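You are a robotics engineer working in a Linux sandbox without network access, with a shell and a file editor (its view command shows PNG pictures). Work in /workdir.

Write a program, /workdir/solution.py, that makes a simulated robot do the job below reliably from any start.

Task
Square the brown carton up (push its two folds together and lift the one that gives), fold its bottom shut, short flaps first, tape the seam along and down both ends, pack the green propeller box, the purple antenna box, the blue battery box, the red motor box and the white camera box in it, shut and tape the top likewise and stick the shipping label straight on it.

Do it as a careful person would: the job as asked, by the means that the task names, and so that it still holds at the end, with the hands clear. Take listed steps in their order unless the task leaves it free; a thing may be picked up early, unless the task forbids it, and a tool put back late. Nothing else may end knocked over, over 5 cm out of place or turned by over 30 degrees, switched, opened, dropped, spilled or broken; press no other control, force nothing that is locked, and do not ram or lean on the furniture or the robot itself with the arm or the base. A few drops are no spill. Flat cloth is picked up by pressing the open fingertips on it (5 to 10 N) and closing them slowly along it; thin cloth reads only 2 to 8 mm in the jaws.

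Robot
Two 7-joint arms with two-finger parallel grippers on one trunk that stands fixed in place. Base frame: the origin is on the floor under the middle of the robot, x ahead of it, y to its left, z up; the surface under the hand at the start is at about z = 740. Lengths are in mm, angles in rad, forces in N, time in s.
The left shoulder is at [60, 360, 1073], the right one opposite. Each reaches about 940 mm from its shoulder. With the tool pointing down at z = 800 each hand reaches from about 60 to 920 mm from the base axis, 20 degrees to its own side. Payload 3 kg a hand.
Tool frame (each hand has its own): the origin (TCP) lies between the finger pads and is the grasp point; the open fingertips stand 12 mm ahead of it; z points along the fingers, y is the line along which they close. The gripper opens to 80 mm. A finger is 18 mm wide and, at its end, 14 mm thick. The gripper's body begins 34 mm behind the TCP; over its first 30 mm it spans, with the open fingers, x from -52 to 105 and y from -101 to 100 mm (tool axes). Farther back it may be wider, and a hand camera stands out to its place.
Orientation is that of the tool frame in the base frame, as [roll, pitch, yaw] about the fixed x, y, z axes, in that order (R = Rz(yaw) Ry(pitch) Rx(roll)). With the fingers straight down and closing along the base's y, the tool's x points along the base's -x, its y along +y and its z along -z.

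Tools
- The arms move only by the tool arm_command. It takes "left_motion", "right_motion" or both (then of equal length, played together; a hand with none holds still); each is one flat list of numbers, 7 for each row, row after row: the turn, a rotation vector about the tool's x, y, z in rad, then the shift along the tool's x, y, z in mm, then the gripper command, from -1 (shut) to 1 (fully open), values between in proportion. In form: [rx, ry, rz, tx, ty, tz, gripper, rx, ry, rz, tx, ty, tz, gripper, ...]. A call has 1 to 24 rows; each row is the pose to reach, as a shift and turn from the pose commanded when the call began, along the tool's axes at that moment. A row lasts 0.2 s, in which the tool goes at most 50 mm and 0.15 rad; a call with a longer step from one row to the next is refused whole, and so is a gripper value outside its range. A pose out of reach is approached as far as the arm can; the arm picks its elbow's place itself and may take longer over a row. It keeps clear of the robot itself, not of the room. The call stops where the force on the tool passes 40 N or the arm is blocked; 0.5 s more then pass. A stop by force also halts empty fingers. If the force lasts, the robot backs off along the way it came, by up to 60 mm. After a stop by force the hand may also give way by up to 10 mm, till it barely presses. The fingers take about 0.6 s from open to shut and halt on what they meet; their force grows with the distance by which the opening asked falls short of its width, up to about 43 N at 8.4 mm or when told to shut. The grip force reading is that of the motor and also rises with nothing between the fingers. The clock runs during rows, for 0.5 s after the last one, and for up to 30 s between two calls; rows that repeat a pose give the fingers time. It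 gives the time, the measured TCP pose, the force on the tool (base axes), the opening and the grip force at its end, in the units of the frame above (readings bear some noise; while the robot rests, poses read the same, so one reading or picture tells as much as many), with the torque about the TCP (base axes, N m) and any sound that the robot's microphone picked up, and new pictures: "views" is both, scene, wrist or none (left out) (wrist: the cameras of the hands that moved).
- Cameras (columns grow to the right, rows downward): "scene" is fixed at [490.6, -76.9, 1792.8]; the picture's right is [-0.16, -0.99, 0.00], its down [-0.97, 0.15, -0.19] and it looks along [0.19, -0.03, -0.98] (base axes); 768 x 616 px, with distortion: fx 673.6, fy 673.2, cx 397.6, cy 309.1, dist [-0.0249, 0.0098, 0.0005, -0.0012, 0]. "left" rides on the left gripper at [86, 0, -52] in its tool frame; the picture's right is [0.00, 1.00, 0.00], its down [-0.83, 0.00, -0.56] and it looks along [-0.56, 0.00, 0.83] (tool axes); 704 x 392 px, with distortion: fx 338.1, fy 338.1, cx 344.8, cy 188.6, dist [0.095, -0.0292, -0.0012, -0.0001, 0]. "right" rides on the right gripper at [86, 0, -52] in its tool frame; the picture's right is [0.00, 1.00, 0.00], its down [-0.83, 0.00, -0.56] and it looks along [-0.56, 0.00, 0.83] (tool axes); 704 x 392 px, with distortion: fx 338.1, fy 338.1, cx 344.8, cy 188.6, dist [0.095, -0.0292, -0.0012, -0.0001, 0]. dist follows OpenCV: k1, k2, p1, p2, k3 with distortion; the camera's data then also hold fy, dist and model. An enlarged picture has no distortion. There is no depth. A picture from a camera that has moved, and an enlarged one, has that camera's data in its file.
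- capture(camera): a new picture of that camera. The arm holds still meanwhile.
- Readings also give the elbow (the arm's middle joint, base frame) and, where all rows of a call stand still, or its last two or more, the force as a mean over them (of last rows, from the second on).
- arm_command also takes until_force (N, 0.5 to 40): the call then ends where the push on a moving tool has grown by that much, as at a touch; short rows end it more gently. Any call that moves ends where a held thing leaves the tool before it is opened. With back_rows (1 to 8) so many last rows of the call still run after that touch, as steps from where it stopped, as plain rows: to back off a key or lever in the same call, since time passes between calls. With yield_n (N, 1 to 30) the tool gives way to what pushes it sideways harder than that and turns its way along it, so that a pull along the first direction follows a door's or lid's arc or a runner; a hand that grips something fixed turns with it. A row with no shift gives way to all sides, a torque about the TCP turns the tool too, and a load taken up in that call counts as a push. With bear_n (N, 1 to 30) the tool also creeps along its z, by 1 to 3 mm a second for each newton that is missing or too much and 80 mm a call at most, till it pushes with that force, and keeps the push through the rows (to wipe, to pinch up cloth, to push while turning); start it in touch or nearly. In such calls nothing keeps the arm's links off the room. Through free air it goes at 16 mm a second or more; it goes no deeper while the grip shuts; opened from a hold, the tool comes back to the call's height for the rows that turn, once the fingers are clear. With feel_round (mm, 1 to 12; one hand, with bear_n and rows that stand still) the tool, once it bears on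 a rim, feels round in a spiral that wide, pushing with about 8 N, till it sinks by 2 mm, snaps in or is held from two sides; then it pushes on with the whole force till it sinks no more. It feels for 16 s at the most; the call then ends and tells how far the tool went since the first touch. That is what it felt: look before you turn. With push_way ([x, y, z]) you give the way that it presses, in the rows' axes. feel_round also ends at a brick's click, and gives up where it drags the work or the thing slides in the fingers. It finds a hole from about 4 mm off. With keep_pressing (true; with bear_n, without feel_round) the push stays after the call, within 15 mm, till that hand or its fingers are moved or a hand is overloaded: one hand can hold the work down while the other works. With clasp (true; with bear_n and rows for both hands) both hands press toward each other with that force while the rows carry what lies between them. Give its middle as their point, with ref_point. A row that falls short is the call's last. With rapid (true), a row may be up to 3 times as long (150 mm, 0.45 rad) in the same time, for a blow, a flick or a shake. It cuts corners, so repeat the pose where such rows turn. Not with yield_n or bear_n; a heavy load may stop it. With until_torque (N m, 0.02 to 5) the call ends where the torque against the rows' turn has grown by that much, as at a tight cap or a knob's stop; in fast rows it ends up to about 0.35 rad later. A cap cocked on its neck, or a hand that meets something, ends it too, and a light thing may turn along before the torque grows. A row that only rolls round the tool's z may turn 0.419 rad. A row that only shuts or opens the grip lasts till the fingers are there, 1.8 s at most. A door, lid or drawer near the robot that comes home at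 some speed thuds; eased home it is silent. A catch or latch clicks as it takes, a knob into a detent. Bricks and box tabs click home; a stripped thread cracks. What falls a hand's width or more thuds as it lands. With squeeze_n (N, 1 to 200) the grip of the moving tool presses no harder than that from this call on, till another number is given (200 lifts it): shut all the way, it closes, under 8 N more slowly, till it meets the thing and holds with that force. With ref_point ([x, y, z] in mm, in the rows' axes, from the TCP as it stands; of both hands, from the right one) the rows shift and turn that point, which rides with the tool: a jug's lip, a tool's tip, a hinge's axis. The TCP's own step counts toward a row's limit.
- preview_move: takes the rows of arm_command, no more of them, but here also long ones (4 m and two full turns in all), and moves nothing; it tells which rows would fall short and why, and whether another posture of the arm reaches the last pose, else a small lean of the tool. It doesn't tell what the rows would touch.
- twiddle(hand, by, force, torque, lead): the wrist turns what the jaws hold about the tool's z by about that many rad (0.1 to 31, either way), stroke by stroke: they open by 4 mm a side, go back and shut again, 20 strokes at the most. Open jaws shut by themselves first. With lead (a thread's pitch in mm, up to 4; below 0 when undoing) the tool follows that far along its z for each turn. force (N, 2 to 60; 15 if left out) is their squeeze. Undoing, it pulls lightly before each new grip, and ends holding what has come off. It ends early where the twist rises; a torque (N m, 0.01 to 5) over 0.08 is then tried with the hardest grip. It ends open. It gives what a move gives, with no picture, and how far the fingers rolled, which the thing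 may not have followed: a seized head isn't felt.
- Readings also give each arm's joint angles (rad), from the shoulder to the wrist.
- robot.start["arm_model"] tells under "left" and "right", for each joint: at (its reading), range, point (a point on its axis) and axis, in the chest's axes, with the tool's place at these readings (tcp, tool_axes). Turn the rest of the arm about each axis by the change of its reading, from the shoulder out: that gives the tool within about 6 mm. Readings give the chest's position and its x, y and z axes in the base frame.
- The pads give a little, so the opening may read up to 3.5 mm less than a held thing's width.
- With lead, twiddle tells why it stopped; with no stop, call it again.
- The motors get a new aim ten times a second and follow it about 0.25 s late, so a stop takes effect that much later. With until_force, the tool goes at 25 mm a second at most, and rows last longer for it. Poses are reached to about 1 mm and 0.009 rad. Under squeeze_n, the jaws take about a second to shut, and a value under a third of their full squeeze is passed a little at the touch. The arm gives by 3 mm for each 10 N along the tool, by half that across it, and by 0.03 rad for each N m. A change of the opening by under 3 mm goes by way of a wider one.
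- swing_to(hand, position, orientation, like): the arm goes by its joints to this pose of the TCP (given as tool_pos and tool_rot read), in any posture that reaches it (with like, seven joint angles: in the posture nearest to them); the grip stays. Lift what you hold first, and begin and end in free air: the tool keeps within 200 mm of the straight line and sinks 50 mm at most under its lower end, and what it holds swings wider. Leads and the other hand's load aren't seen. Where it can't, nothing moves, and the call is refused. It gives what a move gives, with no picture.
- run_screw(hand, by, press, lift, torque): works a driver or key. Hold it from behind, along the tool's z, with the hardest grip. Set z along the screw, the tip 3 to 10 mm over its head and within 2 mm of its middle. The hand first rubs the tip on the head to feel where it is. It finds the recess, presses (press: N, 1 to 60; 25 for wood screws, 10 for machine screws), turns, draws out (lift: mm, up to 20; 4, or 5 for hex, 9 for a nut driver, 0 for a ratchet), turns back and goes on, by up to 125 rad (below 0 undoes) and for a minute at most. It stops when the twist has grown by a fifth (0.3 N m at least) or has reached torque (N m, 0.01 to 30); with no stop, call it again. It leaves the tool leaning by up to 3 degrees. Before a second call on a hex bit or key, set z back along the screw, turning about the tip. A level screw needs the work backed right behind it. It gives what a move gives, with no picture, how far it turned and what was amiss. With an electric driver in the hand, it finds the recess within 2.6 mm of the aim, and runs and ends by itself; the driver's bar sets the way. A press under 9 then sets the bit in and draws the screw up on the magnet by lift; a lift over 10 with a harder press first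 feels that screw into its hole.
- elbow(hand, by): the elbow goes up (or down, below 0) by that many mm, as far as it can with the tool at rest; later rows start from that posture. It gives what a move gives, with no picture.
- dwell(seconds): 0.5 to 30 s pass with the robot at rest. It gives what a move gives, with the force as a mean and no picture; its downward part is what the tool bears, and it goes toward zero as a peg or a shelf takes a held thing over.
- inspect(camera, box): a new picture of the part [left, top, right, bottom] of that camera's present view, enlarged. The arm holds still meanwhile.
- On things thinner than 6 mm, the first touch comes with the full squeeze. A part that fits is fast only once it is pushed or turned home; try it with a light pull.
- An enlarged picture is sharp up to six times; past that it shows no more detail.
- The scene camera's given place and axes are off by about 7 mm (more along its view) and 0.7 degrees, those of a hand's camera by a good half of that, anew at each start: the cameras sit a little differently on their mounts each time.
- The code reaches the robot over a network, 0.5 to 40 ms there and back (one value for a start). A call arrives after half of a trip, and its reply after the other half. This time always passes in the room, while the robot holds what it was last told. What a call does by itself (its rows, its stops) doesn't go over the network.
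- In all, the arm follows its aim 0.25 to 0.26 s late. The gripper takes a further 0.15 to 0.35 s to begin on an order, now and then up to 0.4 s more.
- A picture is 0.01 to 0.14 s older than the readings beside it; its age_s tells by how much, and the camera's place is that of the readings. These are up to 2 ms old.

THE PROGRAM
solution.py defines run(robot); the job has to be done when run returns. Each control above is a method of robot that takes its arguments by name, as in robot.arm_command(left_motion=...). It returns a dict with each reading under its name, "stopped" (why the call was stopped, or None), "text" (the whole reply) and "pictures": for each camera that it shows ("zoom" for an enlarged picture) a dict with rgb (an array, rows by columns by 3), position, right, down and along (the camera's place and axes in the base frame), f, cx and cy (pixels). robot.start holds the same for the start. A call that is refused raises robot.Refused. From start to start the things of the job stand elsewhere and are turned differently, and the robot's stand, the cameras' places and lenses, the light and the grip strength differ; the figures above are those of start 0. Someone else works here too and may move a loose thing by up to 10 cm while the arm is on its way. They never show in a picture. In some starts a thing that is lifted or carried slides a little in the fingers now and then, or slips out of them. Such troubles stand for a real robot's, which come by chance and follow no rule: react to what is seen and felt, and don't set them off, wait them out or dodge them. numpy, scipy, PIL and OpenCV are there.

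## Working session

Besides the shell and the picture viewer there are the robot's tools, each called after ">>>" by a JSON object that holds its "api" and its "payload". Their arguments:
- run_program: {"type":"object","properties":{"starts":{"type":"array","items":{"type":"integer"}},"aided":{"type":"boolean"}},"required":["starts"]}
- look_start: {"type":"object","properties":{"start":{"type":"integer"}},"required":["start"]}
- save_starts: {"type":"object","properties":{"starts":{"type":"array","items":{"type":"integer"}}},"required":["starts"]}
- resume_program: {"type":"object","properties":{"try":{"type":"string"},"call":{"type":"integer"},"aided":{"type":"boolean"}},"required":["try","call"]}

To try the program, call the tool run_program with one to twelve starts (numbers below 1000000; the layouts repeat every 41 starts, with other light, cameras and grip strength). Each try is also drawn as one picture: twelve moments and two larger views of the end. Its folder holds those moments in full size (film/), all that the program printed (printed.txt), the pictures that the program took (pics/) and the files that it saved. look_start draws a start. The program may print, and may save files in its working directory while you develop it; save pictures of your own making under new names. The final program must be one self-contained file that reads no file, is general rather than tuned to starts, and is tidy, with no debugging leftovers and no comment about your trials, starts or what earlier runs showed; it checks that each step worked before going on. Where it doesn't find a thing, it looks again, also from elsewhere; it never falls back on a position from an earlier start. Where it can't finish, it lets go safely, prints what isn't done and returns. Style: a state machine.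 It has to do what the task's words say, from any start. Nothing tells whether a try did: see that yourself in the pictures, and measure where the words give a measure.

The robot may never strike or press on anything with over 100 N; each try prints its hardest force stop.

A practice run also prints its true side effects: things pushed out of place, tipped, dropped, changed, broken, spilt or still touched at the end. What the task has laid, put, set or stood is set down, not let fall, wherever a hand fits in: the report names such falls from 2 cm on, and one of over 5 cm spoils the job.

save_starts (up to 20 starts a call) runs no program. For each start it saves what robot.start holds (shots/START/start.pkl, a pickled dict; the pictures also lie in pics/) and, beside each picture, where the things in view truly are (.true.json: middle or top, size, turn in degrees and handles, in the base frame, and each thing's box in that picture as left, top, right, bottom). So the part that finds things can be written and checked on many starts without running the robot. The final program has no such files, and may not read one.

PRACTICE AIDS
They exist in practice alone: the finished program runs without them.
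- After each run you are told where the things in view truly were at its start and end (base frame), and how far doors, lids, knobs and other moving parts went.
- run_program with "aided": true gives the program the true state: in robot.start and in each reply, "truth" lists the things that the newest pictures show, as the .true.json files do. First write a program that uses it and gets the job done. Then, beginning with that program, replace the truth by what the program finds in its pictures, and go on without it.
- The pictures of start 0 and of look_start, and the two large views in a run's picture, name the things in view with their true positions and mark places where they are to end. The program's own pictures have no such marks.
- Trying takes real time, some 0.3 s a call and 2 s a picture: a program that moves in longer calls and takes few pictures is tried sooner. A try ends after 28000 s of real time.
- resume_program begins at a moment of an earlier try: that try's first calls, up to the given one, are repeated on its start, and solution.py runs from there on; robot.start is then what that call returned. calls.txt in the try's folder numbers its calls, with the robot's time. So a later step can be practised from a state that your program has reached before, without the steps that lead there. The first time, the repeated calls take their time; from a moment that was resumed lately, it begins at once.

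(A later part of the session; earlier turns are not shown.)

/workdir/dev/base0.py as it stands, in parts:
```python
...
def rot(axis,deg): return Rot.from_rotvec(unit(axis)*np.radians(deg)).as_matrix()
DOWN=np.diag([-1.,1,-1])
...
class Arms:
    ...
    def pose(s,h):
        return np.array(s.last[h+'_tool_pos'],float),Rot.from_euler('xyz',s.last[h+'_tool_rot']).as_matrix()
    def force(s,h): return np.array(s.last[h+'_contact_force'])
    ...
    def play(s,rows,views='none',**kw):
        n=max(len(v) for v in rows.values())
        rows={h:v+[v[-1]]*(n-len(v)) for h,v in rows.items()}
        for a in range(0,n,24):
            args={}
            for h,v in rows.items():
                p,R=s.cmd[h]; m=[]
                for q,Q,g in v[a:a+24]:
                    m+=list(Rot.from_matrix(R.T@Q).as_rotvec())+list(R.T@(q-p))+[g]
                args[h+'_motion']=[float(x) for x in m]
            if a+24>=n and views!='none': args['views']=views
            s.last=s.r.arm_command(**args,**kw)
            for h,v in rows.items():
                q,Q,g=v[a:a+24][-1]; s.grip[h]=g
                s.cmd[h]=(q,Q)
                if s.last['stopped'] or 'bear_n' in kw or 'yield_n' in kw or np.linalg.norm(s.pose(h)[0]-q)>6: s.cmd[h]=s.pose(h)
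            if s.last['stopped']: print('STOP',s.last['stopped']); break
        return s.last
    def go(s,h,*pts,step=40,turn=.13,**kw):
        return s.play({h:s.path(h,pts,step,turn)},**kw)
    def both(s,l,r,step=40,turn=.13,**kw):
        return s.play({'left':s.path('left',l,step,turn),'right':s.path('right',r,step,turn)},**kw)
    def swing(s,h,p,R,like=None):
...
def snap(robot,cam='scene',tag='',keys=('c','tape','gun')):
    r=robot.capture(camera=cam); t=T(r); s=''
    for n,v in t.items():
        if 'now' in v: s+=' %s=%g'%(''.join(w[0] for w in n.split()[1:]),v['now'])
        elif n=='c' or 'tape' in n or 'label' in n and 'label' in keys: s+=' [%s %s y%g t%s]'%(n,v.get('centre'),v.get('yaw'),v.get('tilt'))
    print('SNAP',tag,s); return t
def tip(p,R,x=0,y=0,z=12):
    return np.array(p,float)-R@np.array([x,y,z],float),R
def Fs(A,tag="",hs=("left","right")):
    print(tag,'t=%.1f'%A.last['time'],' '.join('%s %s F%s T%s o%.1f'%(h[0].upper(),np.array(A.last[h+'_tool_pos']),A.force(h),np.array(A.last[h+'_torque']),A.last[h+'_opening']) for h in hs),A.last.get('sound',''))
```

>>> {"api": "resume_program", "payload": {"try": "runs/008_start21", "call": 8, "aided": true}}

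```text
start 21: the program ran to its end; ended at 30 s after 14 calls; force stops 0; side effects: order left is still touched; picture: runs/009_start21/film.png
truly, at the start (base frame, mm): brown carton middle [638.0, -160.0, 742.0], turned -90.0 degrees; green propeller box middle [617.0, 77.0, 752.0], turned 122.0 degrees; brown carton inside top [593.0, -160.0, 818.0], turned -90.0 degrees; purple antenna box middle [625.0, 169.0, 753.0], turned 80.0 degrees; blue battery box middle [382.0, 27.0, 756.0], turned -137.0 degrees; red motor box middle [518.0, 18.0, 757.0], turned -85.0 degrees; white camera box middle [620.0, -10.0, 756.0], turned -17.0 degrees; shipping label middle [775.0, 52.0, 815.0], turned -67.0 degrees; brown carton back wall middle [639.0, -310.0, 751.0], turned to 178.0 degrees (shut 90.0, open 0.0); brown carton back bottom flap middle [550.0, -310.0, 751.0], turned to 0.0 degrees (shut 90.0, open 0.0); brown carton back top flap middle [728.0, -309.0, 751.0], turned to 0.0 degrees (shut 90.0, open 0.0); folded orange t-shirt middle [635.0, 353.0, 792.0], turned -90.0 degrees; brown carton front bottom flap middle [549.0, -160.0, 742.0], turned to 0.0 degrees (shut 90.0, open 0.0); brown carton left wall middle [638.0, -130.0, 748.0], turned to 2.0 degrees (shut 90.0, open 0.0); red tape gun middle [625.0, -505.0, 769.0], turned 19.0 degrees; brown carton left bottom flap middle [553.0, -130.0, 748.0], turned to 0.0 degrees (shut 90.0, open 0.0)
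truly, at the end (base frame, mm): brown carton middle [460.0, -179.0, 742.0], turned -90.0 degrees; green propeller box middle [617.0, 77.0, 752.0], turned 122.0 degrees; brown carton inside top [416.0, -179.0, 818.0], turned -90.0 degrees; purple antenna box middle [625.0, 169.0, 753.0], turned 80.0 degrees; blue battery box middle [382.0, 27.0, 756.0], turned -137.0 degrees; red motor box middle [518.0, 18.0, 757.0], turned -85.0 degrees; white camera box middle [620.0, -10.0, 756.0], turned -17.0 degrees; shipping label middle [775.0, 52.0, 815.0], turned -67.0 degrees; brown carton left wall middle [460.0, -149.0, 748.0], turned to 2.0 degrees (shut 90.0, open 0.0); brown carton left top flap middle [545.0, -148.0, 748.0], turned to 0.0 degrees (shut 90.0, open 0.0); brown carton left bottom flap middle [375.0, -149.0, 748.0], turned to 0.0 degrees (shut 90.0, open 0.0); brown carton back wall middle [460.0, -329.0, 751.0], turned to 178.0 degrees (shut 90.0, open 0.0); brown carton front top flap middle [549.0, -179.0, 742.0], turned to 0.1 degrees (shut 90.0, open 0.0); brown carton front bottom flap middle [371.0, -179.0, 742.0], turned to 0.1 degrees (shut 90.0, open 0.0); brown carton back bottom flap middle [372.0, -329.0, 751.0], turned to 0.4 degrees (shut 90.0, open 0.0); brown carton back top flap middle [549.0, -328.0, 751.0], turned to 0.0 degrees (shut 90.0, open 0.0)
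truly, parts that move: brown carton back wall turns from 90 (shut) to 0 (open) degrees: 178 at the start, 178 to 178 on the way, 178 at the end; brown carton back bottom flap turns from 90 (shut) to 0 (open) degrees: 0 at the start, 0 to 0.4 on the way, 0.4 at the end; brown carton back top flap turns from 90 (shut) to 0 (open) degrees: 0 at the start, 0 to 0 on the way, 0 at the end; brown carton front bottom flap turns from 90 (shut) to 0 (open) degrees: 0 at the start, 0 to 0.1 on the way, 0.1 at the end; brown carton left wall turns from 90 (shut) to 0 (open) degrees: 2 at the start, 2 to 2 on the way, 2 at the end; brown carton left bottom flap turns from 90 (shut) to 0 (open) degrees: 0 at the start, 0 to 0 on the way, 0 at the end; brown carton front top flap turns from 90 (shut) to 0 (open) degrees: 0 at the start, 0 to 0.1 on the way, 0.1 at the end; brown carton left top flap turns from 90 (shut) to 0 (open) degrees: 0 at the start, 0 to 0 on the way, 0 at the end
STOP stopped in row 6 (right hand): the force on the tool changed by as much as was asked; the commanded pose now lies on the row's line, as far along as the tool got
touch t=16.0 L [461.9 -69.7 760.1] F[0.4 1.1 1.8] T[ 0.01  0.04 -0.01] o50.2 R [ 459.2 -442.8  755.4] F[-0.1 -1.   0.2] T[ 0.05 -0.01 -0.01] o50.2 
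 0.066, 2.641, -0.199, 0.119, -1.628]
right_elbow: [246.7, -415.4, 1334.6]
right joints allow a turn about the tool's z of: [4.712, -2.618]
chest position: [0.1, 0.0, 1073.2]
chest axes: [[1.0, 0.0, 0.0], [0.0, 1.0, 0.0], [0.0, 0.0, 1.0]]
stopped in row 6 (right hand): the force on the tool changed by as much as was asked; the commanded pose now lies on the row's line, as far along as the tool got
push t=16.7 L [461.9 -69.6 760. ] F[0.4 0.4 1.6] T[ 0.    0.06 -0.05] o50.2 R [ 458.5 -442.1  755.5] F[-0.7 -2.9  0.4] T[-0.07 -0.02 -0.01] o50.2 
arc 3 t=17.6 R [ 458.3 -441.5  762.7] F[ 0.6  0.7 -0.4] T[-0.04 -0.02  0.04] o50.2 
arc 6 t=18.6 R [ 459.3 -440.7  770. ] F[ 0.1  0.  -0.1] T[ 0.   -0.02 -0.06] o50.2 
arc 10 t=19.5 R [ 459.6 -439.7  780.2] F[0.3 0.  0.3] T[ 0.01  0.03 -0.01] o50.2 
SNAP   [c [460.0, -178.0, 742.0] y-90 t0] lw=2 ltf=0 bw=178 lbf=0 ftf=0.1 fbf=0.1 bbf=0.4 btf=0
arc 15 t=20.7 R [ 459.2 -436.9  791.9] F[0.8 0.  0.3] T[ 0.03 -0.02 -0.04] o50.2 
arc 20 t=21.9 R [ 458.9 -432.6  804.9] F[ 0.2 -0.1  0.5] T[-0.01  0.04 -0.02] o50.2 
arc 30 t=23.4 R [ 459.5 -422.5  826. ] F[-0.1 -0.1  0.2] T[0.   0.02 0.01] o50.2 
arc 45 t=25.5 R [ 460.  -399.1  854.5] F[ 0.7  0.1 -0.6] T[-0.01 -0.01  0.02] o50.2 
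SNAP   [c [460.0, -179.0, 742.0] y-90 t0] lw=2 ltf=0 lbf=0 bw=178 ftf=0.1 fbf=0.1 bbf=0.4 btf=0
arc 60 t=27.7 R [ 458.2 -368.   876.7] F[ 0.2 -0.2  0.3] T[0.   0.01 0.  ] o50.2 
arc 75 t=29.9 R [ 459.  -331.9  889.8] F[ 0.  -0.2 -0.1] T[-0.04 -0.02 -0.03] o50.2 
SNAP   [c [460.0, -179.0, 742.0] y-90 t0] lw=2 ltf=0 lbf=0 bw=178 ftf=0.1 fbf=0.1 bbf=0.4 btf=0
```

```bash
cd /workdir; python3 - <<'E'
s=open('dev/base0.py').read()
s=s.replace("""    def go(s,h,*pts,step=40,turn=.13,**kw):
""","""    def go(s,h,*pts,step=40,turn=.13,keep=False,**kw):
        if not keep: s.cmd[h]=s.pose(h)
""").replace("""    def both(s,l,r,step=40,turn=.13,**kw):
""","""    def both(s,l,r,step=40,turn=.13,keep=False,**kw):
        if not keep: s.cmd={h:s.pose(h) for h in s.cmd}
""").replace(" or np.linalg.norm(s.pose(h)[0]-q)>6","").replace("print('STOP',s.last['stopped'])","print('STOP',s.last['stopped'][:75])")
open('dev/base0.py','w').write(s)
E
cat > dev/e1.py <<'E'
def run(robot):
    A=Arms(robot)
    c=np.array([461,-183,740.]); RR=rot(Z,90)@DOWN
    RL=rot(X,-45)@RR
    lf=c+[0,105,0]; rf=c+[0,-255,0]
    A.go('left',tip(lf+[0,8,-5],RL,-9),step=2,until_force=3); Fs(A,'table')
    A.go('right',tip(rf+[0,-2,1],RR,-9)); Fs(A)
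    A.go('right',tip(rf+[0,25,1],RR,-9),step=3,until_force=8); Fs(A,'touch')
    p=A.cmd['right'][0]
    for i in range(1,5):
        A.go('right',(p+[0,1.5*i,0],None),keep=True); Fs(A,'push')
        if A.force('right')[1]<-10: break
    p=A.cmd['right'][0]
    for a in (2,4,6,10,15,20,30,45,60,75):
        r=147; A.go('right',(p+[0,r-r*np.cos(np.radians(a)),r*np.sin(np.radians(a))-a*.1],RR),step=5,keep=True); Fs(A,'arc %d'%a,['right'])
        if a in(10,45,75): snap(robot)
E
cat dev/base0.py dev/e1.py > solution.py
```

```text
(no output)
```

>>> {"api": "resume_program", "payload": {"try": "runs/008_start21", "call": 8, "aided": true}}

```text
start 21: the program ran to its end; ended at 35 s after 20 calls; force stops 1, the hardest at 41 N; side effects: order left is still touched; picture: runs/010_start21/film.png
truly, at the start (base frame, mm): brown carton middle [638.0, -160.0, 742.0], turned -90.0 degrees; green propeller box middle [617.0, 77.0, 752.0], turned 122.0 degrees; brown carton inside top [593.0, -160.0, 818.0], turned -90.0 degrees; purple antenna box middle [625.0, 169.0, 753.0], turned 80.0 degrees; blue battery box middle [382.0, 27.0, 756.0], turned -137.0 degrees; red motor box middle [518.0, 18.0, 757.0], turned -85.0 degrees; white camera box middle [620.0, -10.0, 756.0], turned -17.0 degrees; shipping label middle [775.0, 52.0, 815.0], turned -67.0 degrees; brown carton back wall middle [639.0, -310.0, 751.0], turned to 178.0 degrees (shut 90.0, open 0.0); brown carton back bottom flap middle [550.0, -310.0, 751.0], turned to 0.0 degrees (shut 90.0, open 0.0); brown carton back top flap middle [728.0, -309.0, 751.0], turned to 0.0 degrees (shut 90.0, open 0.0); folded orange t-shirt middle [635.0, 353.0, 792.0], turned -90.0 degrees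; brown carton front bottom flap middle [549.0, -160.0, 742.0], turned to 0.0 degrees (shut 90.0, open 0.0); brown carton left wall middle [638.0, -130.0, 748.0], turned to 2.0 degrees (shut 90.0, open 0.0); red tape gun middle [625.0, -505.0, 769.0], turned 19.0 degrees; brown carton left bottom flap middle [553.0, -130.0, 748.0], turned to 0.0 degrees (shut 90.0, open 0.0)
truly, at the end (base frame, mm): brown carton middle [462.0, -163.0, 742.0], turned -90.0 degrees; green propeller box middle [617.0, 77.0, 752.0], turned 122.0 degrees; brown carton inside top [418.0, -163.0, 818.0], turned -90.0 degrees; purple antenna box middle [625.0, 169.0, 753.0], turned 80.0 degrees; blue battery box middle [382.0, 27.0, 756.0], turned -137.0 degrees; red motor box middle [518.0, 18.0, 757.0], turned -85.0 degrees; white camera box middle [620.0, -10.0, 756.0], turned -17.0 degrees; shipping label middle [775.0, 52.0, 815.0], turned -67.0 degrees; brown carton left wall middle [463.0, -133.0, 748.0], turned to 2.0 degrees (shut 90.0, open 0.0); brown carton left top flap middle [547.0, -133.0, 748.0], turned to 0.0 degrees (shut 90.0, open 0.0); brown carton left bottom flap middle [378.0, -132.0, 748.0], turned to 0.0 degrees (shut 90.0, open 0.0); brown carton back wall middle [462.0, -313.0, 751.0], turned to 178.0 degrees (shut 90.0, open 0.0); brown carton front top flap middle [551.0, -163.0, 742.0], turned to 0.0 degrees (shut 90.0, open 0.0); brown carton front bottom flap middle [374.0, -163.0, 742.0], turned to 0.1 degrees (shut 90.0, open 0.0); brown carton back bottom flap middle [373.0, -312.0, 751.0], turned to 0.5 degrees (shut 90.0, open 0.0); brown carton back top flap middle [551.0, -313.0, 751.0], turned to 0.3 degrees (shut 90.0, open 0.0)
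truly, parts that move: brown carton back wall turns from 90 (shut) to 0 (open) degrees: 178 at the start, 178 to 178 on the way, 178 at the end; brown carton back bottom flap turns from 90 (shut) to 0 (open) degrees: 0 at the start, 0 to 0.5 on the way, 0.5 at the end; brown carton back top flap turns from 90 (shut) to 0 (open) degrees: 0 at the start, 0 to 0.3 on the way, 0.3 at the end; brown carton front bottom flap turns from 90 (shut) to 0 (open) degrees: 0 at the start, 0 to 0.1 on the way, 0.1 at the end; brown carton left wall turns from 90 (shut) to 0 (open) degrees: 2 at the start, 2 to 2 on the way, 2 at the end; brown carton left bottom flap turns from 90 (shut) to 0 (open) degrees: 0 at the start, 0 to 0 on the way, 0 at the end; brown carton right wall turns from 90 (shut) to 0 (open) degrees: 2 at the start, 2 to 2 on the way, 2 at the end; brown carton right bottom flap turns from 90 (shut) to 0 (open) degrees: 0 at the start, -0.1 to 0 on the way, -0.1 at the end
STOP stopped in row 4 (left hand): the force on the tool changed by as much as w
table t=15.7 L [461.1 -69.9 755. ] F[0.3 0.7 0.1] T[0.01 0.03 0.  ] o50.2 R [ 458.1 -452.8  757.5] F[-0.4  0.5  0.1] T[ 0.   -0.03  0.01] o50.2 
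 t=16.4 L [460.1 -70.2 755.1] F[-0.7  0.1  0.1] T[ 0.01 -0.04  0.  ] o50.2 R [ 459.9 -449.3  752.4] F[-0.9 -2.   0.7] T[-0.05 -0.01  0.  ] o50.2 
STOP stopped in row 5 (right hand): the force on the tool changed by as much as 
touch t=18.0 L [460.8 -67.1 756.5] F[1.1 0.5 1.8] T[-0.01 -0.01  0.01] o50.2 R [ 459.8 -443.4  752.9] F[-0.7 -0.3  0.7] T[ 0.   -0.03  0.02] o50.2 
push t=18.7 L [460.9 -66.7 756.4] F[0.5 1.7 2.6] T[-0.01  0.   -0.02] o50.2 R [ 459.5 -442.9  753. ] F[-0.4 -2.7 -1.9] T[ 0.   -0.04  0.09] o50.2 
push t=19.4 L [460.8 -65.9 756.5] F[0.3 2.1 2.5] T[ 0.01  0.   -0.03] o50.2 R [ 459.8 -441.9  753. ] F[ 0.  -4.2 -0.1] T[-0.04  0.    0.15] o50.1 
push t=20.2 L [461.  -65.4 756.5] F[0.6 3.3 1.8] T[ 0.   -0.03  0.  ] o50.2 R [ 460.3 -441.4  753. ] F[ 0.3 -5.2  0.6] T[-0.04  0.    0.13] o50.1 
push t=20.9 L [461.4 -64.6 756.4] F[-0.9  6.7  2.6] T[ 0.01 -0.06 -0.07] o50.2 R [ 460.2 -440.1  753.1] F[-0.1 -6.9 -0.6] T[-0.07  0.01  0.15] o50.2 
arc 2 t=21.6 R [ 460.3 -439.4  757.1] F[ 0.  -8.   0.5] T[-0.02  0.02  0.13] o50.2 
arc 4 t=22.4 R [ 461.3 -439.1  762.3] F[-1.5 -8.1 -0.1] T[-0.05 -0.02  0.22] o50.1 
arc 6 t=23.1 R [ 461.3 -438.8  767.8] F[-0.8 -7.8 -0.7] T[-0.07 -0.06  0.18] o50.2 
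arc 10 t=24.1 R [ 460.1 -437.8  777.5] F[ 0.1 -6.4 -0.7] T[-0.03  0.03  0.2 ] o50.2 
SNAP   [c [461.0, -175.0, 749.0] y-90 t4] lw=2 rw=2 bw=178 ltf=0 rbf=-0 lbf=0 rtf=-0 ftf=0.1 bbf=0.4
arc 15 t=25.3 R [ 461.1 -436.2  788.9] F[ -0.3 -11.    0.2] T[-0.05  0.    0.24] o49.9 
arc 20 t=26.4 R [ 462.1 -433.6  800.3] F[  0.6 -13.9   1.6] T[-0.1   0.04  0.26] o49.9 
arc 30 t=28.0 R [ 461.2 -424.5  826.5] F[ -0.2 -24.3   5.2] T[-0.13  0.17  0.36] o49.9 
STOP stopped in row 8 (right hand): the force on the tool passed its limit at 41
arc 45 t=29.9 R [ 460.7 -411.7  850.9] F[-0.5 -0.6 -0.2] T[-0.03  0.02  0.01] o50.2 
SNAP   [c [462.0, -163.0, 742.0] y-90 t0] lw=2 ltf=0 lbf=0 rw=2 bw=178 ftf=0 fbf=0.1 rbf=-0.1 rtf=0.1
arc 60 t=32.7 R [ 460.6 -364.4  875.4] F[-0.3 -0.2  0.4] T[-0.04  0.02  0.01] o50.2 
arc 75 t=34.8 R [ 459.7 -330.   887.9] F[-0.1 -0.4 -0.1] T[-0.01  0.   -0.03] o50.2 
SNAP   [c [462.0, -163.0, 742.0] y-90 t0] lw=2 ltf=0 lbf=0 bw=178 ftf=0 fbf=0.1 rw=2 bbf=0.5 btf=0.3
```

```bash
cd /workdir; cat > dev/e1.py <<'E'
def run(robot):
    A=Arms(robot)
    c=np.array([461,-183,740.]); RR=rot(Z,90)@DOWN
    RL=RR
    lf=c+[0,105,0]; rf=c+[0,-255,0]
    A.go('left',tip(lf+[0,5,20],RL,9),tip(lf+[0,5,3],RL,9))
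    A.go('left',tip(lf+[0,2,1],RL,9))
    A.go('right',tip(rf+[0,-2,1],RR,-9)); Fs(A)
    p=A.cmd['right'][0]; q=A.cmd['left'][0]
    for i in range(1,20):
        d=2+1.2*i
        A.both([(q+[0,-d,0],None)],[(p+[0,d,min(8,max(0,(i-4)*2))],None)],keep=True); Fs(A,'push')
        f=-A.force('right')[1]
        if f>15:
            t=snap(robot)
            if t['c left wall']['now']>6: break
        if f>36 or A.last['stopped']: break
E
cat dev/base0.py dev/e1.py > solution.py
```

```text
(no output)
```

>>> {"api": "resume_program", "payload": {"try": "runs/008_start21", "call": 8, "aided": true}}

```text
start 21: the program ran to its end; ended at 28 s after 24 calls; force stops 0; side effects: order is still touched; order right is still touched; order back is still touched; order left is still touched; picture: runs/011_start21/film.png
truly, at the start (base frame, mm): brown carton middle [638.0, -160.0, 742.0], turned -90.0 degrees; green propeller box middle [617.0, 77.0, 752.0], turned 122.0 degrees; brown carton inside top [593.0, -160.0, 818.0], turned -90.0 degrees; purple antenna box middle [625.0, 169.0, 753.0], turned 80.0 degrees; blue battery box middle [382.0, 27.0, 756.0], turned -137.0 degrees; red motor box middle [518.0, 18.0, 757.0], turned -85.0 degrees; white camera box middle [620.0, -10.0, 756.0], turned -17.0 degrees; shipping label middle [775.0, 52.0, 815.0], turned -67.0 degrees; brown carton back wall middle [639.0, -310.0, 751.0], turned to 178.0 degrees (shut 90.0, open 0.0); brown carton back bottom flap middle [550.0, -310.0, 751.0], turned to 0.0 degrees (shut 90.0, open 0.0); brown carton back top flap middle [728.0, -309.0, 751.0], turned to 0.0 degrees (shut 90.0, open 0.0); folded orange t-shirt middle [635.0, 353.0, 792.0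], turned -90.0 degrees; brown carton front bottom flap middle [549.0, -160.0, 742.0], turned to 0.0 degrees (shut 90.0, open 0.0); brown carton left wall middle [638.0, -130.0, 748.0], turned to 2.0 degrees (shut 90.0, open 0.0); red tape gun middle [625.0, -505.0, 769.0], turned 19.0 degrees; brown carton left bottom flap middle [553.0, -130.0, 748.0], turned to 0.0 degrees (shut 90.0, open 0.0)
truly, at the end (base frame, mm): brown carton middle [462.0, -182.0, 743.0], turned -90.0 degrees; green propeller box middle [617.0, 77.0, 752.0], turned 122.0 degrees; brown carton inside top [418.0, -183.0, 820.0], turned -90.0 degrees; purple antenna box middle [625.0, 169.0, 753.0], turned 80.0 degrees; blue battery box middle [382.0, 27.0, 756.0], turned -137.0 degrees; red motor box middle [518.0, 18.0, 757.0], turned -85.0 degrees; white camera box middle [620.0, -10.0, 756.0], turned -17.0 degrees; shipping label middle [775.0, 52.0, 815.0], turned -67.0 degrees; brown carton left wall middle [462.0, -151.0, 755.0], turned to 5.6 degrees (shut 90.0, open 0.0); brown carton right wall middle [464.0, -362.0, 748.0], turned to 5.6 degrees (shut 90.0, open 0.0); brown carton back wall middle [463.0, -331.0, 760.0], turned to 174.4 degrees (shut 90.0, open 0.0); brown carton left top flap middle [547.0, -151.0, 755.0], turned to 0.0 degrees (shut 90.0, open 0.0); brown carton right bottom flap middle [379.0, -362.0, 748.0], turned to 0.0 degrees (shut 90.0, open 0.0); brown carton left bottom flap middle [377.0, -152.0, 755.0], turned to 0.0 degrees (shut 90.0, open 0.0); brown carton right top flap middle [549.0, -361.0, 748.0], turned to -0.0 degrees (shut 90.0, open 0.0); brown carton front top flap middle [551.0, -181.0, 743.0], turned to 0.1 degrees (shut 90.0, open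 0.0)
truly, parts that move: brown carton back wall turns from 90 (shut) to 0 (open) degrees: 178 at the start, 174.4 to 178 on the way, 174.4 at the end; brown carton back bottom flap turns from 90 (shut) to 0 (open) degrees: 0 at the start, 0 to 0.4 on the way, 0.4 at the end; brown carton back top flap turns from 90 (shut) to 0 (open) degrees: 0 at the start, 0 to 0 on the way, 0 at the end; brown carton front bottom flap turns from 90 (shut) to 0 (open) degrees: 0 at the start, 0 to 0 on the way, 0 at the end; brown carton left wall turns from 90 (shut) to 0 (open) degrees: 2 at the start, 2 to 5.6 on the way, 5.6 at the end; brown carton left bottom flap turns from 90 (shut) to 0 (open) degrees: 0 at the start, 0 to 0 on the way, 0 at the end; brown carton right wall turns from 90 (shut) to 0 (open) degrees: 2 at the start, 2 to 5.6 on the way, 5.6 at the end; brown carton right bottom flap turns from 90 (shut) to 0 (open) degrees: 0 at the start, 0 to 0 on the way, 0 at the end
.2  752.8] F[-1.  -5.7  1.4] T[-0.05  0.    0.17] o50.3 
push t=20.1 L [461.8 -68.3 752.1] F[0.4 7.8 1.5] T[ 0.02 -0.05  0.14] o50.1 R [ 461.  -445.6  752.8] F[-1.6 -9.8 -0.2] T[-0.06  0.04  0.24] o50.3 
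push t=20.9 L [462.7 -68.4 752.7] F[0.9 9.9 0.1] T[ 0.08 -0.03  0.01] o50.1 R [ 460.9 -445.7  752.6] F[-1.3 -9.9  2.5] T[-0.05  0.01  0.27] o50.1 
push t=21.6 L [463.5 -68.5 752.4] F[ 0.3 13.6  0.9] T[ 0.11 -0.04 -0.03] o50.1 R [ 460.9 -446.1  754. ] F[ -1.3 -13.6  -0.5] T[-0.07 -0.02  0.27] o50.1 
push t=22.4 L [463.6 -68.3 752.4] F[ 0.9 16.9  0.6] T[ 0.11 -0.07 -0.08] o50.1 R [ 461.9 -445.7  756.4] F[ -1.3 -17.9   0.4] T[-0.1   0.04  0.37] o50.1 
SNAP   [c [462.0, -182.0, 743.0] y-90 t1] lw=3.4 rw=3.4 bw=176.6 ltf=0 rbf=0 lbf=0 rtf=-0 ftf=0.1
push t=23.2 L [463.9 -68.3 752.4] F[-1.5 20.5  2.5] T[ 0.09 -0.14 -0.01] o50.1 R [ 462.6 -445.6  758.5] F[ -2.1 -21.1   0.8] T[-0.14  0.08  0.44] o50.1 
SNAP   [c [462.0, -182.0, 743.0] y-90 t1] lw=4.3 rw=4.3 bw=175.7 ltf=0 rbf=0 lbf=0 rtf=-0 ftf=0.1
push t=24.0 L [464.  -68.2 752.4] F[-1.  23.5  3.5] T[ 0.14 -0.11 -0.12] o50.1 R [ 462.2 -445.2  760.5] F[ -0.5 -24.6  -0.4] T[-0.18  0.03  0.46] o50.1 
SNAP   [c [462.0, -182.0, 743.0] y-90 t1] lw=5 rw=5 bw=175 ltf=0 rbf=0 lbf=0 rtf=-0 ftf=0.1
push t=24.8 L [464.  -68.3 752.4] F[-0.9 25.7  2.5] T[ 0.13 -0.1  -0.08] o50.1 R [ 462.7 -445.2  760.5] F[ -2.4 -27.5   1.5] T[-0.21  0.09  0.52] o50.1 
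SNAP   [c [462.0, -182.0, 743.0] y-90 t1] lw=5 rw=5 bw=175 ltf=0 rbf=0 lbf=0 rtf=-0 ftf=0.1
push t=25.6 L [464.  -68.3 752.4] F[-1.4 28.3  3.5] T[ 0.13 -0.11 -0.1 ] o50.1 R [ 462.5 -445.2  761.5] F[ -2.7 -29.1   0.9] T[-0.21  0.08  0.55] o50.1 
SNAP   [c [462.0, -182.0, 743.0] y-90 t1] lw=5.4 rw=5.4 bw=174.6 ltf=0 rbf=0 lbf=0 rtf=-0 ftf=0.1
push t=26.4 L [464.4 -68.4 752.4] F[-2.6 34.3  7.7] T[ 0.18 -0.22 -0.12] o50.1 R [ 462.4 -444.9  762.1] F[ -0.7 -32.1   1. ] T[-0.26  0.14  0.58] o50.1 
SNAP   [c [462.0, -182.0, 743.0] y-90 t1] lw=5.6 rw=5.6 bw=174.4 ltf=0 rbf=0 lbf=0 rtf=-0 ftf=0.1
push t=27.2 L [464.4 -68.5 752.4] F[-4.1 36.   7.7] T[ 0.2  -0.13 -0.16] o50.1 R [ 462.3 -444.9  762. ] F[ -1.7 -35.4   1.7] T[-0.3   0.09  0.62] o50.1 
SNAP   [c [462.0, -182.0, 743.0] y-90 t1] lw=5.6 rw=5.6 bw=174.4 ltf=0 rbf=0 lbf=0 rtf=-0 ftf=0.1
push t=28.0 L [464.4 -68.5 752.5] F[-3.1 37.9  6.7] T[ 0.18 -0.13 -0.22] o50.1 R [ 462.3 -444.9  761.9] F[ -0.9 -38.9   1.4] T[-0.27  0.06  0.68] o50.1 
SNAP   [c [462.0, -182.0, 743.0] y-90 t1] lw=5.6 rw=5.6 bw=174.4 ltf=0 rbf=0 lbf=0 rtf=-0 ftf=0.1
```

```bash
cd /workdir; cat > dev/e1.py <<'E'
def run(robot):
    A=Arms(robot)
    c=np.array([461,-183,740.]); RR=rot(Z,90)@DOWN
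    RL=RR
    lf=c+[0,105,0]; rf=c+[0,-255,0]
    A.go('left',tip(lf+[0,5,20],RL,9),tip(lf+[0,5,3],RL,9))
    A.go('left',tip(lf+[0,2,1],RL,9))
    A.go('right',tip(rf+[0,-2,1],RR,-9)); Fs(A)
    p=A.cmd['right'][0]; q=A.cmd['left'][0]
    d=11
    A.both([(q+[0,-d,0],None)],[(p+[0,d,2],None)],keep=True,step=3); Fs(A,'push')
    for a in (3,6,10,15,20,30,45,60,75,80):
        r=147; dd=d*max(.25,1-a/25); t=np.clip(a-15,0,48); RL=rot(X,-t)@RR
        e=lf+[0,2-dd+18*np.cos(np.radians(t))*min(1,t/30),1+18*np.sin(np.radians(t))]; e[1]=lf[1]+2-dd
        A.both([tip(e,RL,9)],[(p+[0,dd+r-r*np.cos(np.radians(a)),r*np.sin(np.radians(a))-a*.1],RR)],step=8,turn=.06,keep=True); Fs(A,'arc %d'%a)
        if a in(10,30,60,80): snap(robot)
    A.go('right',(A.cmd['right'][0]+[0,-60,0],None),step=10); snap(robot)
    robot.dwell(seconds=5); snap(robot)
E
cat dev/base0.py dev/e1.py > solution.py
```

```text
(no output)
```

>>> {"api": "resume_program", "payload": {"try": "runs/008_start21", "call": 8, "aided": true}}

```text
start 21: the program ran to its end; ended at 39 s after 22 calls; force stops 1, the hardest at 42 N; side effects: none; picture: runs/012_start21/film.png
truly, at the start (base frame, mm): brown carton middle [638.0, -160.0, 742.0], turned -90.0 degrees; green propeller box middle [617.0, 77.0, 752.0], turned 122.0 degrees; brown carton inside top [593.0, -160.0, 818.0], turned -90.0 degrees; purple antenna box middle [625.0, 169.0, 753.0], turned 80.0 degrees; blue battery box middle [382.0, 27.0, 756.0], turned -137.0 degrees; red motor box middle [518.0, 18.0, 757.0], turned -85.0 degrees; white camera box middle [620.0, -10.0, 756.0], turned -17.0 degrees; shipping label middle [775.0, 52.0, 815.0], turned -67.0 degrees; brown carton back wall middle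 [639.0, -310.0, 751.0], turned to 178.0 degrees (shut 90.0, open 0.0); brown carton back bottom flap middle [550.0, -310.0, 751.0], turned to 0.0 degrees (shut 90.0, open 0.0); brown carton back top flap middle [728.0, -309.0, 751.0], turned to 0.0 degrees (shut 90.0, open 0.0); folded orange t-shirt middle [635.0, 353.0, 792.0], turned -90.0 degrees; brown carton front bottom flap middle [549.0, -160.0, 742.0], turned to 0.0 degrees (shut 90.0, open 0.0); brown carton left wall middle [638.0, -130.0, 748.0], turned to 2.0 degrees (shut 90.0, open 0.0); red tape gun middle [625.0, -505.0, 769.0], turned 19.0 degrees; brown carton left bottom flap middle [553.0, -130.0, 748.0], turned to 0.0 degrees (shut 90.0, open 0.0)
truly, at the end (base frame, mm): brown carton middle [465.0, -179.0, 742.0], turned -90.0 degrees; green propeller box middle [617.0, 77.0, 752.0], turned 122.0 degrees; brown carton inside top [420.0, -179.0, 818.0], turned -90.0 degrees; purple antenna box middle [625.0, 169.0, 753.0], turned 80.0 degrees; blue battery box middle [382.0, 27.0, 756.0], turned -137.0 degrees; white camera box middle [620.0, -10.0, 756.0], turned -17.0 degrees; shipping label middle [775.0, 52.0, 815.0], turned -67.0 degrees; brown carton left wall middle [464.0, -149.0, 748.0], turned to 2.0 degrees (shut 90.0, open 0.0); brown carton left bottom flap middle [379.0, -149.0, 748.0], turned to 0.1 degrees (shut 90.0, open 0.0); brown carton left top flap middle [549.0, -148.0, 748.0], turned to 0.0 degrees (shut 90.0, open 0.0); brown carton front bottom flap middle [376.0, -179.0, 742.0], turned to 0.0 degrees (shut 90.0, open 0.0); brown carton front top flap middle [553.0, -178.0, 742.0], turned to 0.3 degrees (shut 90.0, open 0.0); brown carton right wall middle [466.0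, -359.0, 744.0], turned to 2.0 degrees (shut 90.0, open 0.0); brown carton back wall middle [466.0, -329.0, 751.0], turned to 178.0 degrees (shut 90.0, open 0.0); brown carton right bottom flap middle [381.0, -359.0, 744.0], turned to 0.0 degrees (shut 90.0, open 0.0); brown carton back bottom flap middle [377.0, -329.0, 751.0], turned to 0.3 degrees (shut 90.0, open 0.0)
truly, parts that move: brown carton back wall turns from 90 (shut) to 0 (open) degrees: 178 at the start, 178 to 178 on the way, 178 at the end; brown carton back bottom flap turns from 90 (shut) to 0 (open) degrees: 0 at the start, 0 to 0.4 on the way, 0.3 at the end; brown carton back top flap turns from 90 (shut) to 0 (open) degrees: 0 at the start, 0 to 0.4 on the way, 0.4 at the end; brown carton front bottom flap turns from 90 (shut) to 0 (open) degrees: 0 at the start, 0 to 0 on the way, 0 at the end; brown carton left wall turns from 90 (shut) to 0 (open) degrees: 2 at the start, 2 to 2 on the way, 2 at the end; brown carton left bottom flap turns from 90 (shut) to 0 (open) degrees: 0 at the start, 0 to 0.1 on the way, 0.1 at the end; brown carton right wall turns from 90 (shut) to 0 (open) degrees: 2 at the start, 2 to 2 on the way, 2 at the end; brown carton right bottom flap turns from 90 (shut) to 0 (open) degrees: 0 at the start, 0 to 0 on the way, 0 at the end
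[460.7 -65.9 752.4] F[0.5 1.  0.8] T[ 0.05  0.08 -0.02] o50.4 R [ 461.1 -448.3  752.2] F[-0.3 -0.3  2.9] T[-0.01 -0.05  0.01] o50.2 
push t=19.3 L [463.6 -68.5 752.2] F[-2.4 22.3  6. ] T[ 0.16  0.1  -0.27] o50.4 R [ 462.1 -445.5  755.4] F[ -1.7 -21.9  -0.8] T[-0.11  0.1   0.26] o50.2 
arc 3 t=20.0 L [463.7 -68.5 752.2] F[-1.6 20.7  4.7] T[ 0.14  0.12 -0.23] o50.4 R [ 461.6 -445.3  760.4] F[  0.4 -20.4   0.4] T[-0.14  0.05  0.24] o50.2 
arc 6 t=20.8 L [463.6 -68.4 752.2] F[ 0.7 18.   3.2] T[ 0.05  0.13 -0.24] o50.4 R [ 462.4 -445.   767.7] F[  0.9 -17.5   0.1] T[-0.13  0.06  0.23] o50.2 
arc 10 t=21.7 L [463.6 -68.3 752.2] F[-0.9 12.1  1.5] T[ 0.07  0.02 -0.15] o50.4 R [ 461.3 -444.4  777.3] F[  0.3 -13.7   0.8] T[-0.09  0.04  0.06] o50.2 
SNAP   [c [462.0, -182.0, 749.0] y-90 t4] lw=2 rw=2 bw=178 ltf=0 rbf=0 rtf=-0 lbf=0 ftf=0.1
arc 15 t=22.7 L [463.  -67.4 752.6] F[1.  9.  1.4] T[ 0.06  0.01 -0.1 ] o50.3 R [ 461.8 -442.9  788.6] F[ 0.1 -9.5  0.1] T[-0.06  0.08  0.07] o50.2 
arc 20 t=23.6 L [462.  -64.7 753.1] F[-1.1  6.   0.6] T[ 0.07 -0.03 -0.09] o50.0 R [ 460.7 -439.4  801.6] F[ 0.4 -7.4  0.1] T[-0.07  0.08  0.11] o50.2 
arc 30 t=25.0 L [462.8 -60.  754. ] F[ 0.8 15.5  1.4] T[ 0.21  0.1  -0.05] o50.0 R [ 461.9 -432.6  823.7] F[ -0.4 -19.2   3.2] T[-0.08  0.09  0.19] o50.2 
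SNAP   [c [461.0, -174.0, 766.0] y-90 t11] lw=2 rw=2 bw=178 ltf=0 rbf=-0 rtf=-0 lbf=0 ftf=0.1 bbf=0.4 btf=0
STOP stopped in row 5 (right hand): the force on the tool passed its limit at 42
arc 45 t=26.8 L [465.1 -48.9 755.3] F[-0.9  0.  -1.2] T[-0.01  0.04  0.01] o49.8 R [ 463.9 -413.5  856.9] F[ 0.4 -0.3  0.4] T[-0.02  0.    0.  ] o49.9 
arc 60 t=28.5 L [461.6 -64.9 755.3] F[ 0.2 -0.7 -0.4] T[ 0.   -0.03  0.04] o49.8 R [ 460.9 -374.5  874.3] F[-0.3 -0.2 -0.6] T[-0.03  0.    0.02] o49.9 
SNAP   [c [465.0, -178.0, 742.0] y-90 t0] lw=2 lbf=0.1 ltf=0 rw=2 bw=178 fbf=0 ftf=0.3 rbf=0 bbf=0.3
arc 75 t=30.2 L [461.8 -64.7 754.9] F[-1.   0.6  0.7] T[-0.03 -0.05 -0.04] o50.0 R [ 460.5 -338.5  887.5] F[ 0.1 -0.3  0.1] T[-0.01  0.04  0.01] o49.9 
arc 80 t=31.1 L [461.8 -64.6 755. ] F[-0.7  0.8 -0.2] T[-0.01  0.01  0.  ] o49.6 R [ 461.3 -326.3  890.3] F[-0.4 -0.6  0.5] T[ 0.01 -0.05  0.  ] o49.9 
SNAP   [c [465.0, -179.0, 742.0] y-90 t0] lw=2 lbf=0.1 ltf=0 bw=178 fbf=0 ftf=0.3 rw=2 bbf=0.3 btf=0.4
SNAP   [c [465.0, -179.0, 742.0] y-90 t0] lw=2 lbf=0.1 ltf=0 fbf=0 ftf=0.3 rw=2 bw=178 rbf=0 bbf=0.3
SNAP   [c [465.0, -179.0, 742.0] y-90 t0] lw=2 lbf=0.1 ltf=0 fbf=0 ftf=0.3 rw=2 bw=178 rbf=0 bbf=0.3
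```

```bash
cd /workdir; cat > dev/e1.py <<'E'
def run(robot):
    A=Arms(robot); RR=rot(Z,90)@DOWN
    c=np.array([461,-183,740.])
    for tl,hl,tr,hr,D in ((8,3.6,8,9,12),(8,3.6,8,7,12),(8,3.6,8,5,12),(8,2.6,8,10.5,12),(8,5.5,8,9,12),(0,1,0,1,12),(8,3.6,8,9,7)):
        lf=c+[0,105,0]; rf=c+[0,-255,0]
        RL=rot(X,-tl)@RR; RQ=rot(X,tr)@RR
        A.both([tip(lf+[0,6,hl+5],RL,9)],[tip(rf+[0,-6,hr+5],RQ,-9)])
        A.both([tip(lf+[0,3,hl],RL,9)],[tip(rf+[0,-3,hr],RQ,-9)])
        A.both([tip(lf+[0,2,hl],RL,9)],[tip(rf+[0,-2,hr],RQ,-9)])
        p=A.cmd['right'][0]; q=A.cmd['left'][0]
        A.both([(q+[0,-D,0],None)],[(p+[0,D,0],None)],keep=True,step=3)
        print('==',tl,hl,tr,hr,D,'edges',A.pose('left')[0]+A.pose('left')[1]@[9,0,12],A.pose('right')[0]+A.pose('right')[1]@[-9,0,12],A.force('right'))
        A.go('right',(p+[0,D,8],None),keep=True,step=2); snap(robot,tag=str(A.force('right')))
        A.go('right',(p+[0,D+1,20],None),keep=True,step=3); t=snap(robot,tag=str(A.force('right')))
        A.go('right',(p+[0,D,0],None),keep=True,step=5)
        A.both([(q+[0,4,0],None)],[(p+[0,-4,0],None)],keep=True,step=5)
        t=snap(robot); c=np.array(t['c']['centre']); c[2]=740
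E
cat dev/base0.py dev/e1.py > solution.py
```

```text
(no output)
```

>>> {"api": "resume_program", "payload": {"try": "runs/008_start21", "call": 6, "aided": true}}

```text
start 21: the program ran to its end; ended at 78 s after 77 calls; force stops 1, the hardest at 40 N; side effects: none; picture: runs/013_start21/film.png
truly, at the start (base frame, mm): brown carton middle [638.0, -160.0, 742.0], turned -90.0 degrees; green propeller box middle [617.0, 77.0, 752.0], turned 122.0 degrees; brown carton inside top [593.0, -160.0, 818.0], turned -90.0 degrees; purple antenna box middle [625.0, 169.0, 753.0], turned 80.0 degrees; blue battery box middle [382.0, 27.0, 756.0], turned -137.0 degrees; red motor box middle [518.0, 18.0, 757.0], turned -85.0 degrees; white camera box middle [620.0, -10.0, 756.0], turned -17.0 degrees; shipping label middle [775.0, 52.0, 815.0], turned -67.0 degrees; brown carton back wall middle [639.0, -310.0, 751.0], turned to 178.0 degrees (shut 90.0, open 0.0); brown carton back bottom flap middle [550.0, -310.0, 751.0], turned to 0.0 degrees (shut 90.0, open 0.0); brown carton back top flap middle [728.0, -309.0, 751.0], turned to 0.0 degrees (shut 90.0, open 0.0); folded orange t-shirt middle [635.0, 353.0, 792.0], turned -90.0 degrees; brown carton front bottom flap middle [549.0, -160.0, 742.0], turned to 0.0 degrees (shut 90.0, open 0.0); brown carton left wall middle [638.0, -130.0, 748.0], turned to 2.0 degrees (shut 90.0, open 0.0); red tape gun middle [625.0, -505.0, 769.0], turned 19.0 degrees; brown carton left bottom flap middle [553.0, -130.0, 748.0], turned to 0.0 degrees (shut 90.0, open 0.0)
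truly, at the end (base frame, mm): brown carton middle [459.0, -180.0, 742.0], turned -90.0 degrees; green propeller box middle [617.0, 77.0, 752.0], turned 122.0 degrees; brown carton inside top [415.0, -180.0, 818.0], turned -90.0 degrees; purple antenna box middle [625.0, 169.0, 753.0], turned 80.0 degrees; blue battery box middle [382.0, 27.0, 756.0], turned -137.0 degrees; red motor box middle [518.0, 18.0, 757.0], turned -85.0 degrees; white camera box middle [620.0, -10.0, 756.0], turned -17.0 degrees; shipping label middle [775.0, 52.0, 815.0], turned -67.0 degrees; brown carton right wall middle [459.0, -360.0, 744.0], turned to 2.0 degrees (shut 90.0, open 0.0); brown carton left wall middle [459.0, -150.0, 748.0], turned to 2.0 degrees (shut 90.0, open 0.0); brown carton back wall middle [459.0, -330.0, 751.0], turned to 178.0 degrees (shut 90.0, open 0.0); brown carton right bottom flap middle [374.0, -360.0, 744.0], turned to -0.0 degrees (shut 90.0, open 0.0); brown carton left bottom flap middle [374.0, -149.0, 748.0], turned to 0.0 degrees (shut 90.0, open 0.0); brown carton left top flap middle [544.0, -150.0, 748.0], turned to 0.0 degrees (shut 90.0, open 0.0); brown carton right top flap middle [544.0, -360.0, 744.0], turned to 0.1 degrees (shut 90.0, open 0.0); brown carton back bottom flap middle [370.0, -330.0, 751.0], turned to 0.4 degrees (shut 90.0, open 0.0)
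truly, parts that move: brown carton back wall turns from 90 (shut) to 0 (open) degrees: 178 at the start, 168.5 to 178 on the way, 178 at the end; brown carton back bottom flap turns from 90 (shut) to 0 (open) degrees: 0 at the start, 0 to 0.4 on the way, 0.4 at the end; brown carton back top flap turns from 90 (shut) to 0 (open) degrees: 0 at the start, 0 to 0 on the way, 0 at the end; brown carton front bottom flap turns from 90 (shut) to 0 (open) degrees: 0 at the start, 0 to 0.1 on the way, 0.1 at the end; brown carton left wall turns from 90 (shut) to 0 (open) degrees: 2 at the start, 2 to 11.5 on the way, 2 at the end; brown carton left bottom flap turns from 90 (shut) to 0 (open) degrees: 0 at the start, 0 to 0 on the way, 0 at the end; brown carton front top flap turns from 90 (shut) to 0 (open) degrees: 0 at the start, 0 to 0.3 on the way, 0.3 at the end; brown carton left top flap turns from 90 (shut) to 0 (open) degrees: 0 at the start, 0 to 0 on the way, 0 at the end
-22.6  -0.6]
SNAP [ -0.8 -20.    1.3]  [c [461.0, -179.0, 744.0] y-90 t1] lw=2 bw=178 ltf=0 lbf=0 bbf=0.4 ftf=0.1 fbf=0.1 btf=0 [red tape gun [625.0, -505.0, 769.0] y19 t0]
SNAP [ -0.1 -22.1   1.7]  [c [461.0, -179.0, 742.0] y-90 t0] lw=10.2 bw=169.8 ltf=0 lbf=0 bbf=0.4 ftf=0.1 fbf=0.1 btf=0 [red tape gun [625.0, -505.0, 769.0] y19 t0]
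SNAP   [c [458.0, -180.0, 742.0] y-90 t0] lw=2 bw=178 ltf=0 lbf=0 bbf=0.4 ftf=0.1 btf=0 fbf=0.1 [red tape gun [625.0, -505.0, 769.0] y19 t0]
STOP stopped in row 3 (left hand): the force on the tool passed its limit at 40 
== 8 2.6 8 10.5 12 edges [457.51 -75.21 742.7 ] [ 458.07 -434.56  751.63] [ 0.2 -0.1  0.7]
SNAP [0.6 0.1 0.1]  [c [458.0, -180.0, 742.0] y-90 t0] lw=2 bw=178 lbf=0 ltf=0 bbf=0.4 btf=0 fbf=0.1 ftf=0.1 [red tape gun [625.0, -505.0, 769.0] y19 t0]
SNAP [-0.5 -0.6 -0.5]  [c [458.0, -180.0, 742.0] y-90 t0] lw=2 bw=178 lbf=0 ltf=0 bbf=0.4 btf=0 fbf=0.1 ftf=0.1 [red tape gun [625.0, -505.0, 769.0] y19 t0]
SNAP   [c [458.0, -180.0, 742.0] y-90 t0] lw=2 bw=178 ltf=0 lbf=0 bbf=0.4 btf=0 ftf=0.1 fbf=0.1 [red tape gun [625.0, -505.0, 769.0] y19 t0]
== 8 5.5 8 9 12 edges [461.15 -75.29 743.98] [ 459.46 -433.55  751.04] [ -0.6 -17.3  -0.2]
SNAP [  0.6 -18.3   0.1]  [c [460.0, -180.0, 742.0] y-90 t0] lw=5.2 bw=174.8 ltf=0 lbf=0 bbf=0.4 ftf=0.3 fbf=0.1 btf=0 [red tape gun [625.0, -505.0, 769.0] y19 t0]
SNAP [  0.7 -17.9   1.4]  [c [461.0, -181.0, 742.0] y-90 t0] lw=10.3 bw=169.7 ltf=0 lbf=0 bbf=0.4 ftf=0.3 fbf=0.1 btf=0 [red tape gun [625.0, -505.0, 769.0] y19 t0]
SNAP   [c [459.0, -181.0, 742.0] y-90 t0] lw=2 bw=178 ltf=0 lbf=0 bbf=0.4 ftf=0.3 fbf=0.1 btf=0 [red tape gun [625.0, -505.0, 769.0] y19 t0]
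== 0 1 0 1 12 edges [459.77 -75.41 740.46] [ 458.79 -434.56  740.96] [ -0.8 -24.8   0.8]
SNAP [ -0.7 -24.7   0.7]  [c [460.0, -180.0, 744.0] y-90 t1] lw=2 bw=178 lbf=0 ltf=0 bbf=0.4 fbf=0.1 ftf=0.3 btf=0
SNAP [  0.  -26.5   2.2]  [c [460.0, -179.0, 748.0] y-90 t3] lw=2 bw=178 lbf=0 ltf=0 fbf=0.1 bbf=0.4 ftf=0.3 btf=0
SNAP   [c [459.0, -180.0, 742.0] y-90 t0] lw=2 bw=178 lbf=0 ltf=0 bbf=0.4 fbf=0.1 ftf=0.3 btf=0
== 8 3.6 8 9 7 edges [459.27 -75.22 744.41] [ 457.65 -433.78  750.51] [ -0.4 -11.   -0.1]
SNAP [-1.  -8.3 -0.5]  [c [460.0, -180.0, 744.0] y-90 t1] lw=2.1 bw=177.9 lbf=0 ltf=0 fbf=0.1 bbf=0.4 ftf=0.3 btf=0
SNAP [  0.1 -11.2   0.9]  [c [460.0, -179.0, 747.0] y-90 t3] lw=3.4 bw=176.7 lbf=0 ltf=0 fbf=0.1 bbf=0.4 ftf=0.3 btf=0
SNAP   [c [459.0, -180.0, 742.0] y-90 t0] lw=2 bw=178 lbf=0 ltf=0 bbf=0.4 fbf=0.1 btf=0 ftf=0.3
```

```bash
cd /workdir; head -12 runs/013_start21/printed.txt | cut -c1-110
```

```text
== 8 3.6 8 9 12 edges [461.65 -78.33 742.92] [ 464.37 -436.52  752.17] [ -0.6 -23.6   1.2]
SNAP [ -1.3 -22.2   1.6]  [c [461.0, -183.0, 742.0] y-89 t0] lw=6.5 bw=173.5 ltf=0 lbf=0 btf=0 ftf=0.1 bbf=0.4
SNAP [ -0.9 -21.3   3. ]  [c [461.0, -183.0, 742.0] y-89 t0] lw=11.5 bw=168.5 ltf=0 lbf=0 btf=0 ftf=0.1 bbf=0.
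SNAP   [c [459.0, -183.0, 742.0] y-89 t0] lw=2 bw=178 ltf=0 lbf=0 ftf=0.1 btf=0 bbf=0.4 fbf=0.1 [red tape gun 
== 8 3.6 8 7 12 edges [461.9  -78.19 743.68] [ 460.36 -436.43  749.06] [  0.8 -26.9  -1. ]
SNAP [  0.1 -25.4   0.1]  [c [460.0, -182.0, 742.0] y-90 t0] lw=5.4 bw=174.6 ltf=0 lbf=0 ftf=0.1 btf=0 bbf=0.4
SNAP [ -0.7 -22.    2.1]  [c [460.0, -182.0, 742.0] y-90 t0] lw=10.5 bw=169.6 ltf=0 lbf=0 ftf=0.1 btf=0 bbf=0.
SNAP   [c [458.0, -180.0, 742.0] y-89 t0] lw=2 ltf=0 bw=178 lbf=0 ftf=0.1 fbf=0.1 bbf=0.4 btf=0 [red tape gun 
== 8 3.6 8 5 12 edges [460.26 -74.56 742.95] [ 458.93 -433.25  747.04] [ -0.8 -22.6  -0.6]
SNAP [ -0.8 -20.    1.3]  [c [461.0, -179.0, 744.0] y-90 t1] lw=2 bw=178 ltf=0 lbf=0 bbf=0.4 ftf=0.1 fbf=0.1 b
SNAP [ -0.1 -22.1   1.7]  [c [461.0, -179.0, 742.0] y-90 t0] lw=10.2 bw=169.8 ltf=0 lbf=0 bbf=0.4 ftf=0.1 fbf=
SNAP   [c [458.0, -180.0, 742.0] y-90 t0] lw=2 bw=178 ltf=0 lbf=0 bbf=0.4 ftf=0.1 btf=0 fbf=0.1 [red tape gun 
```

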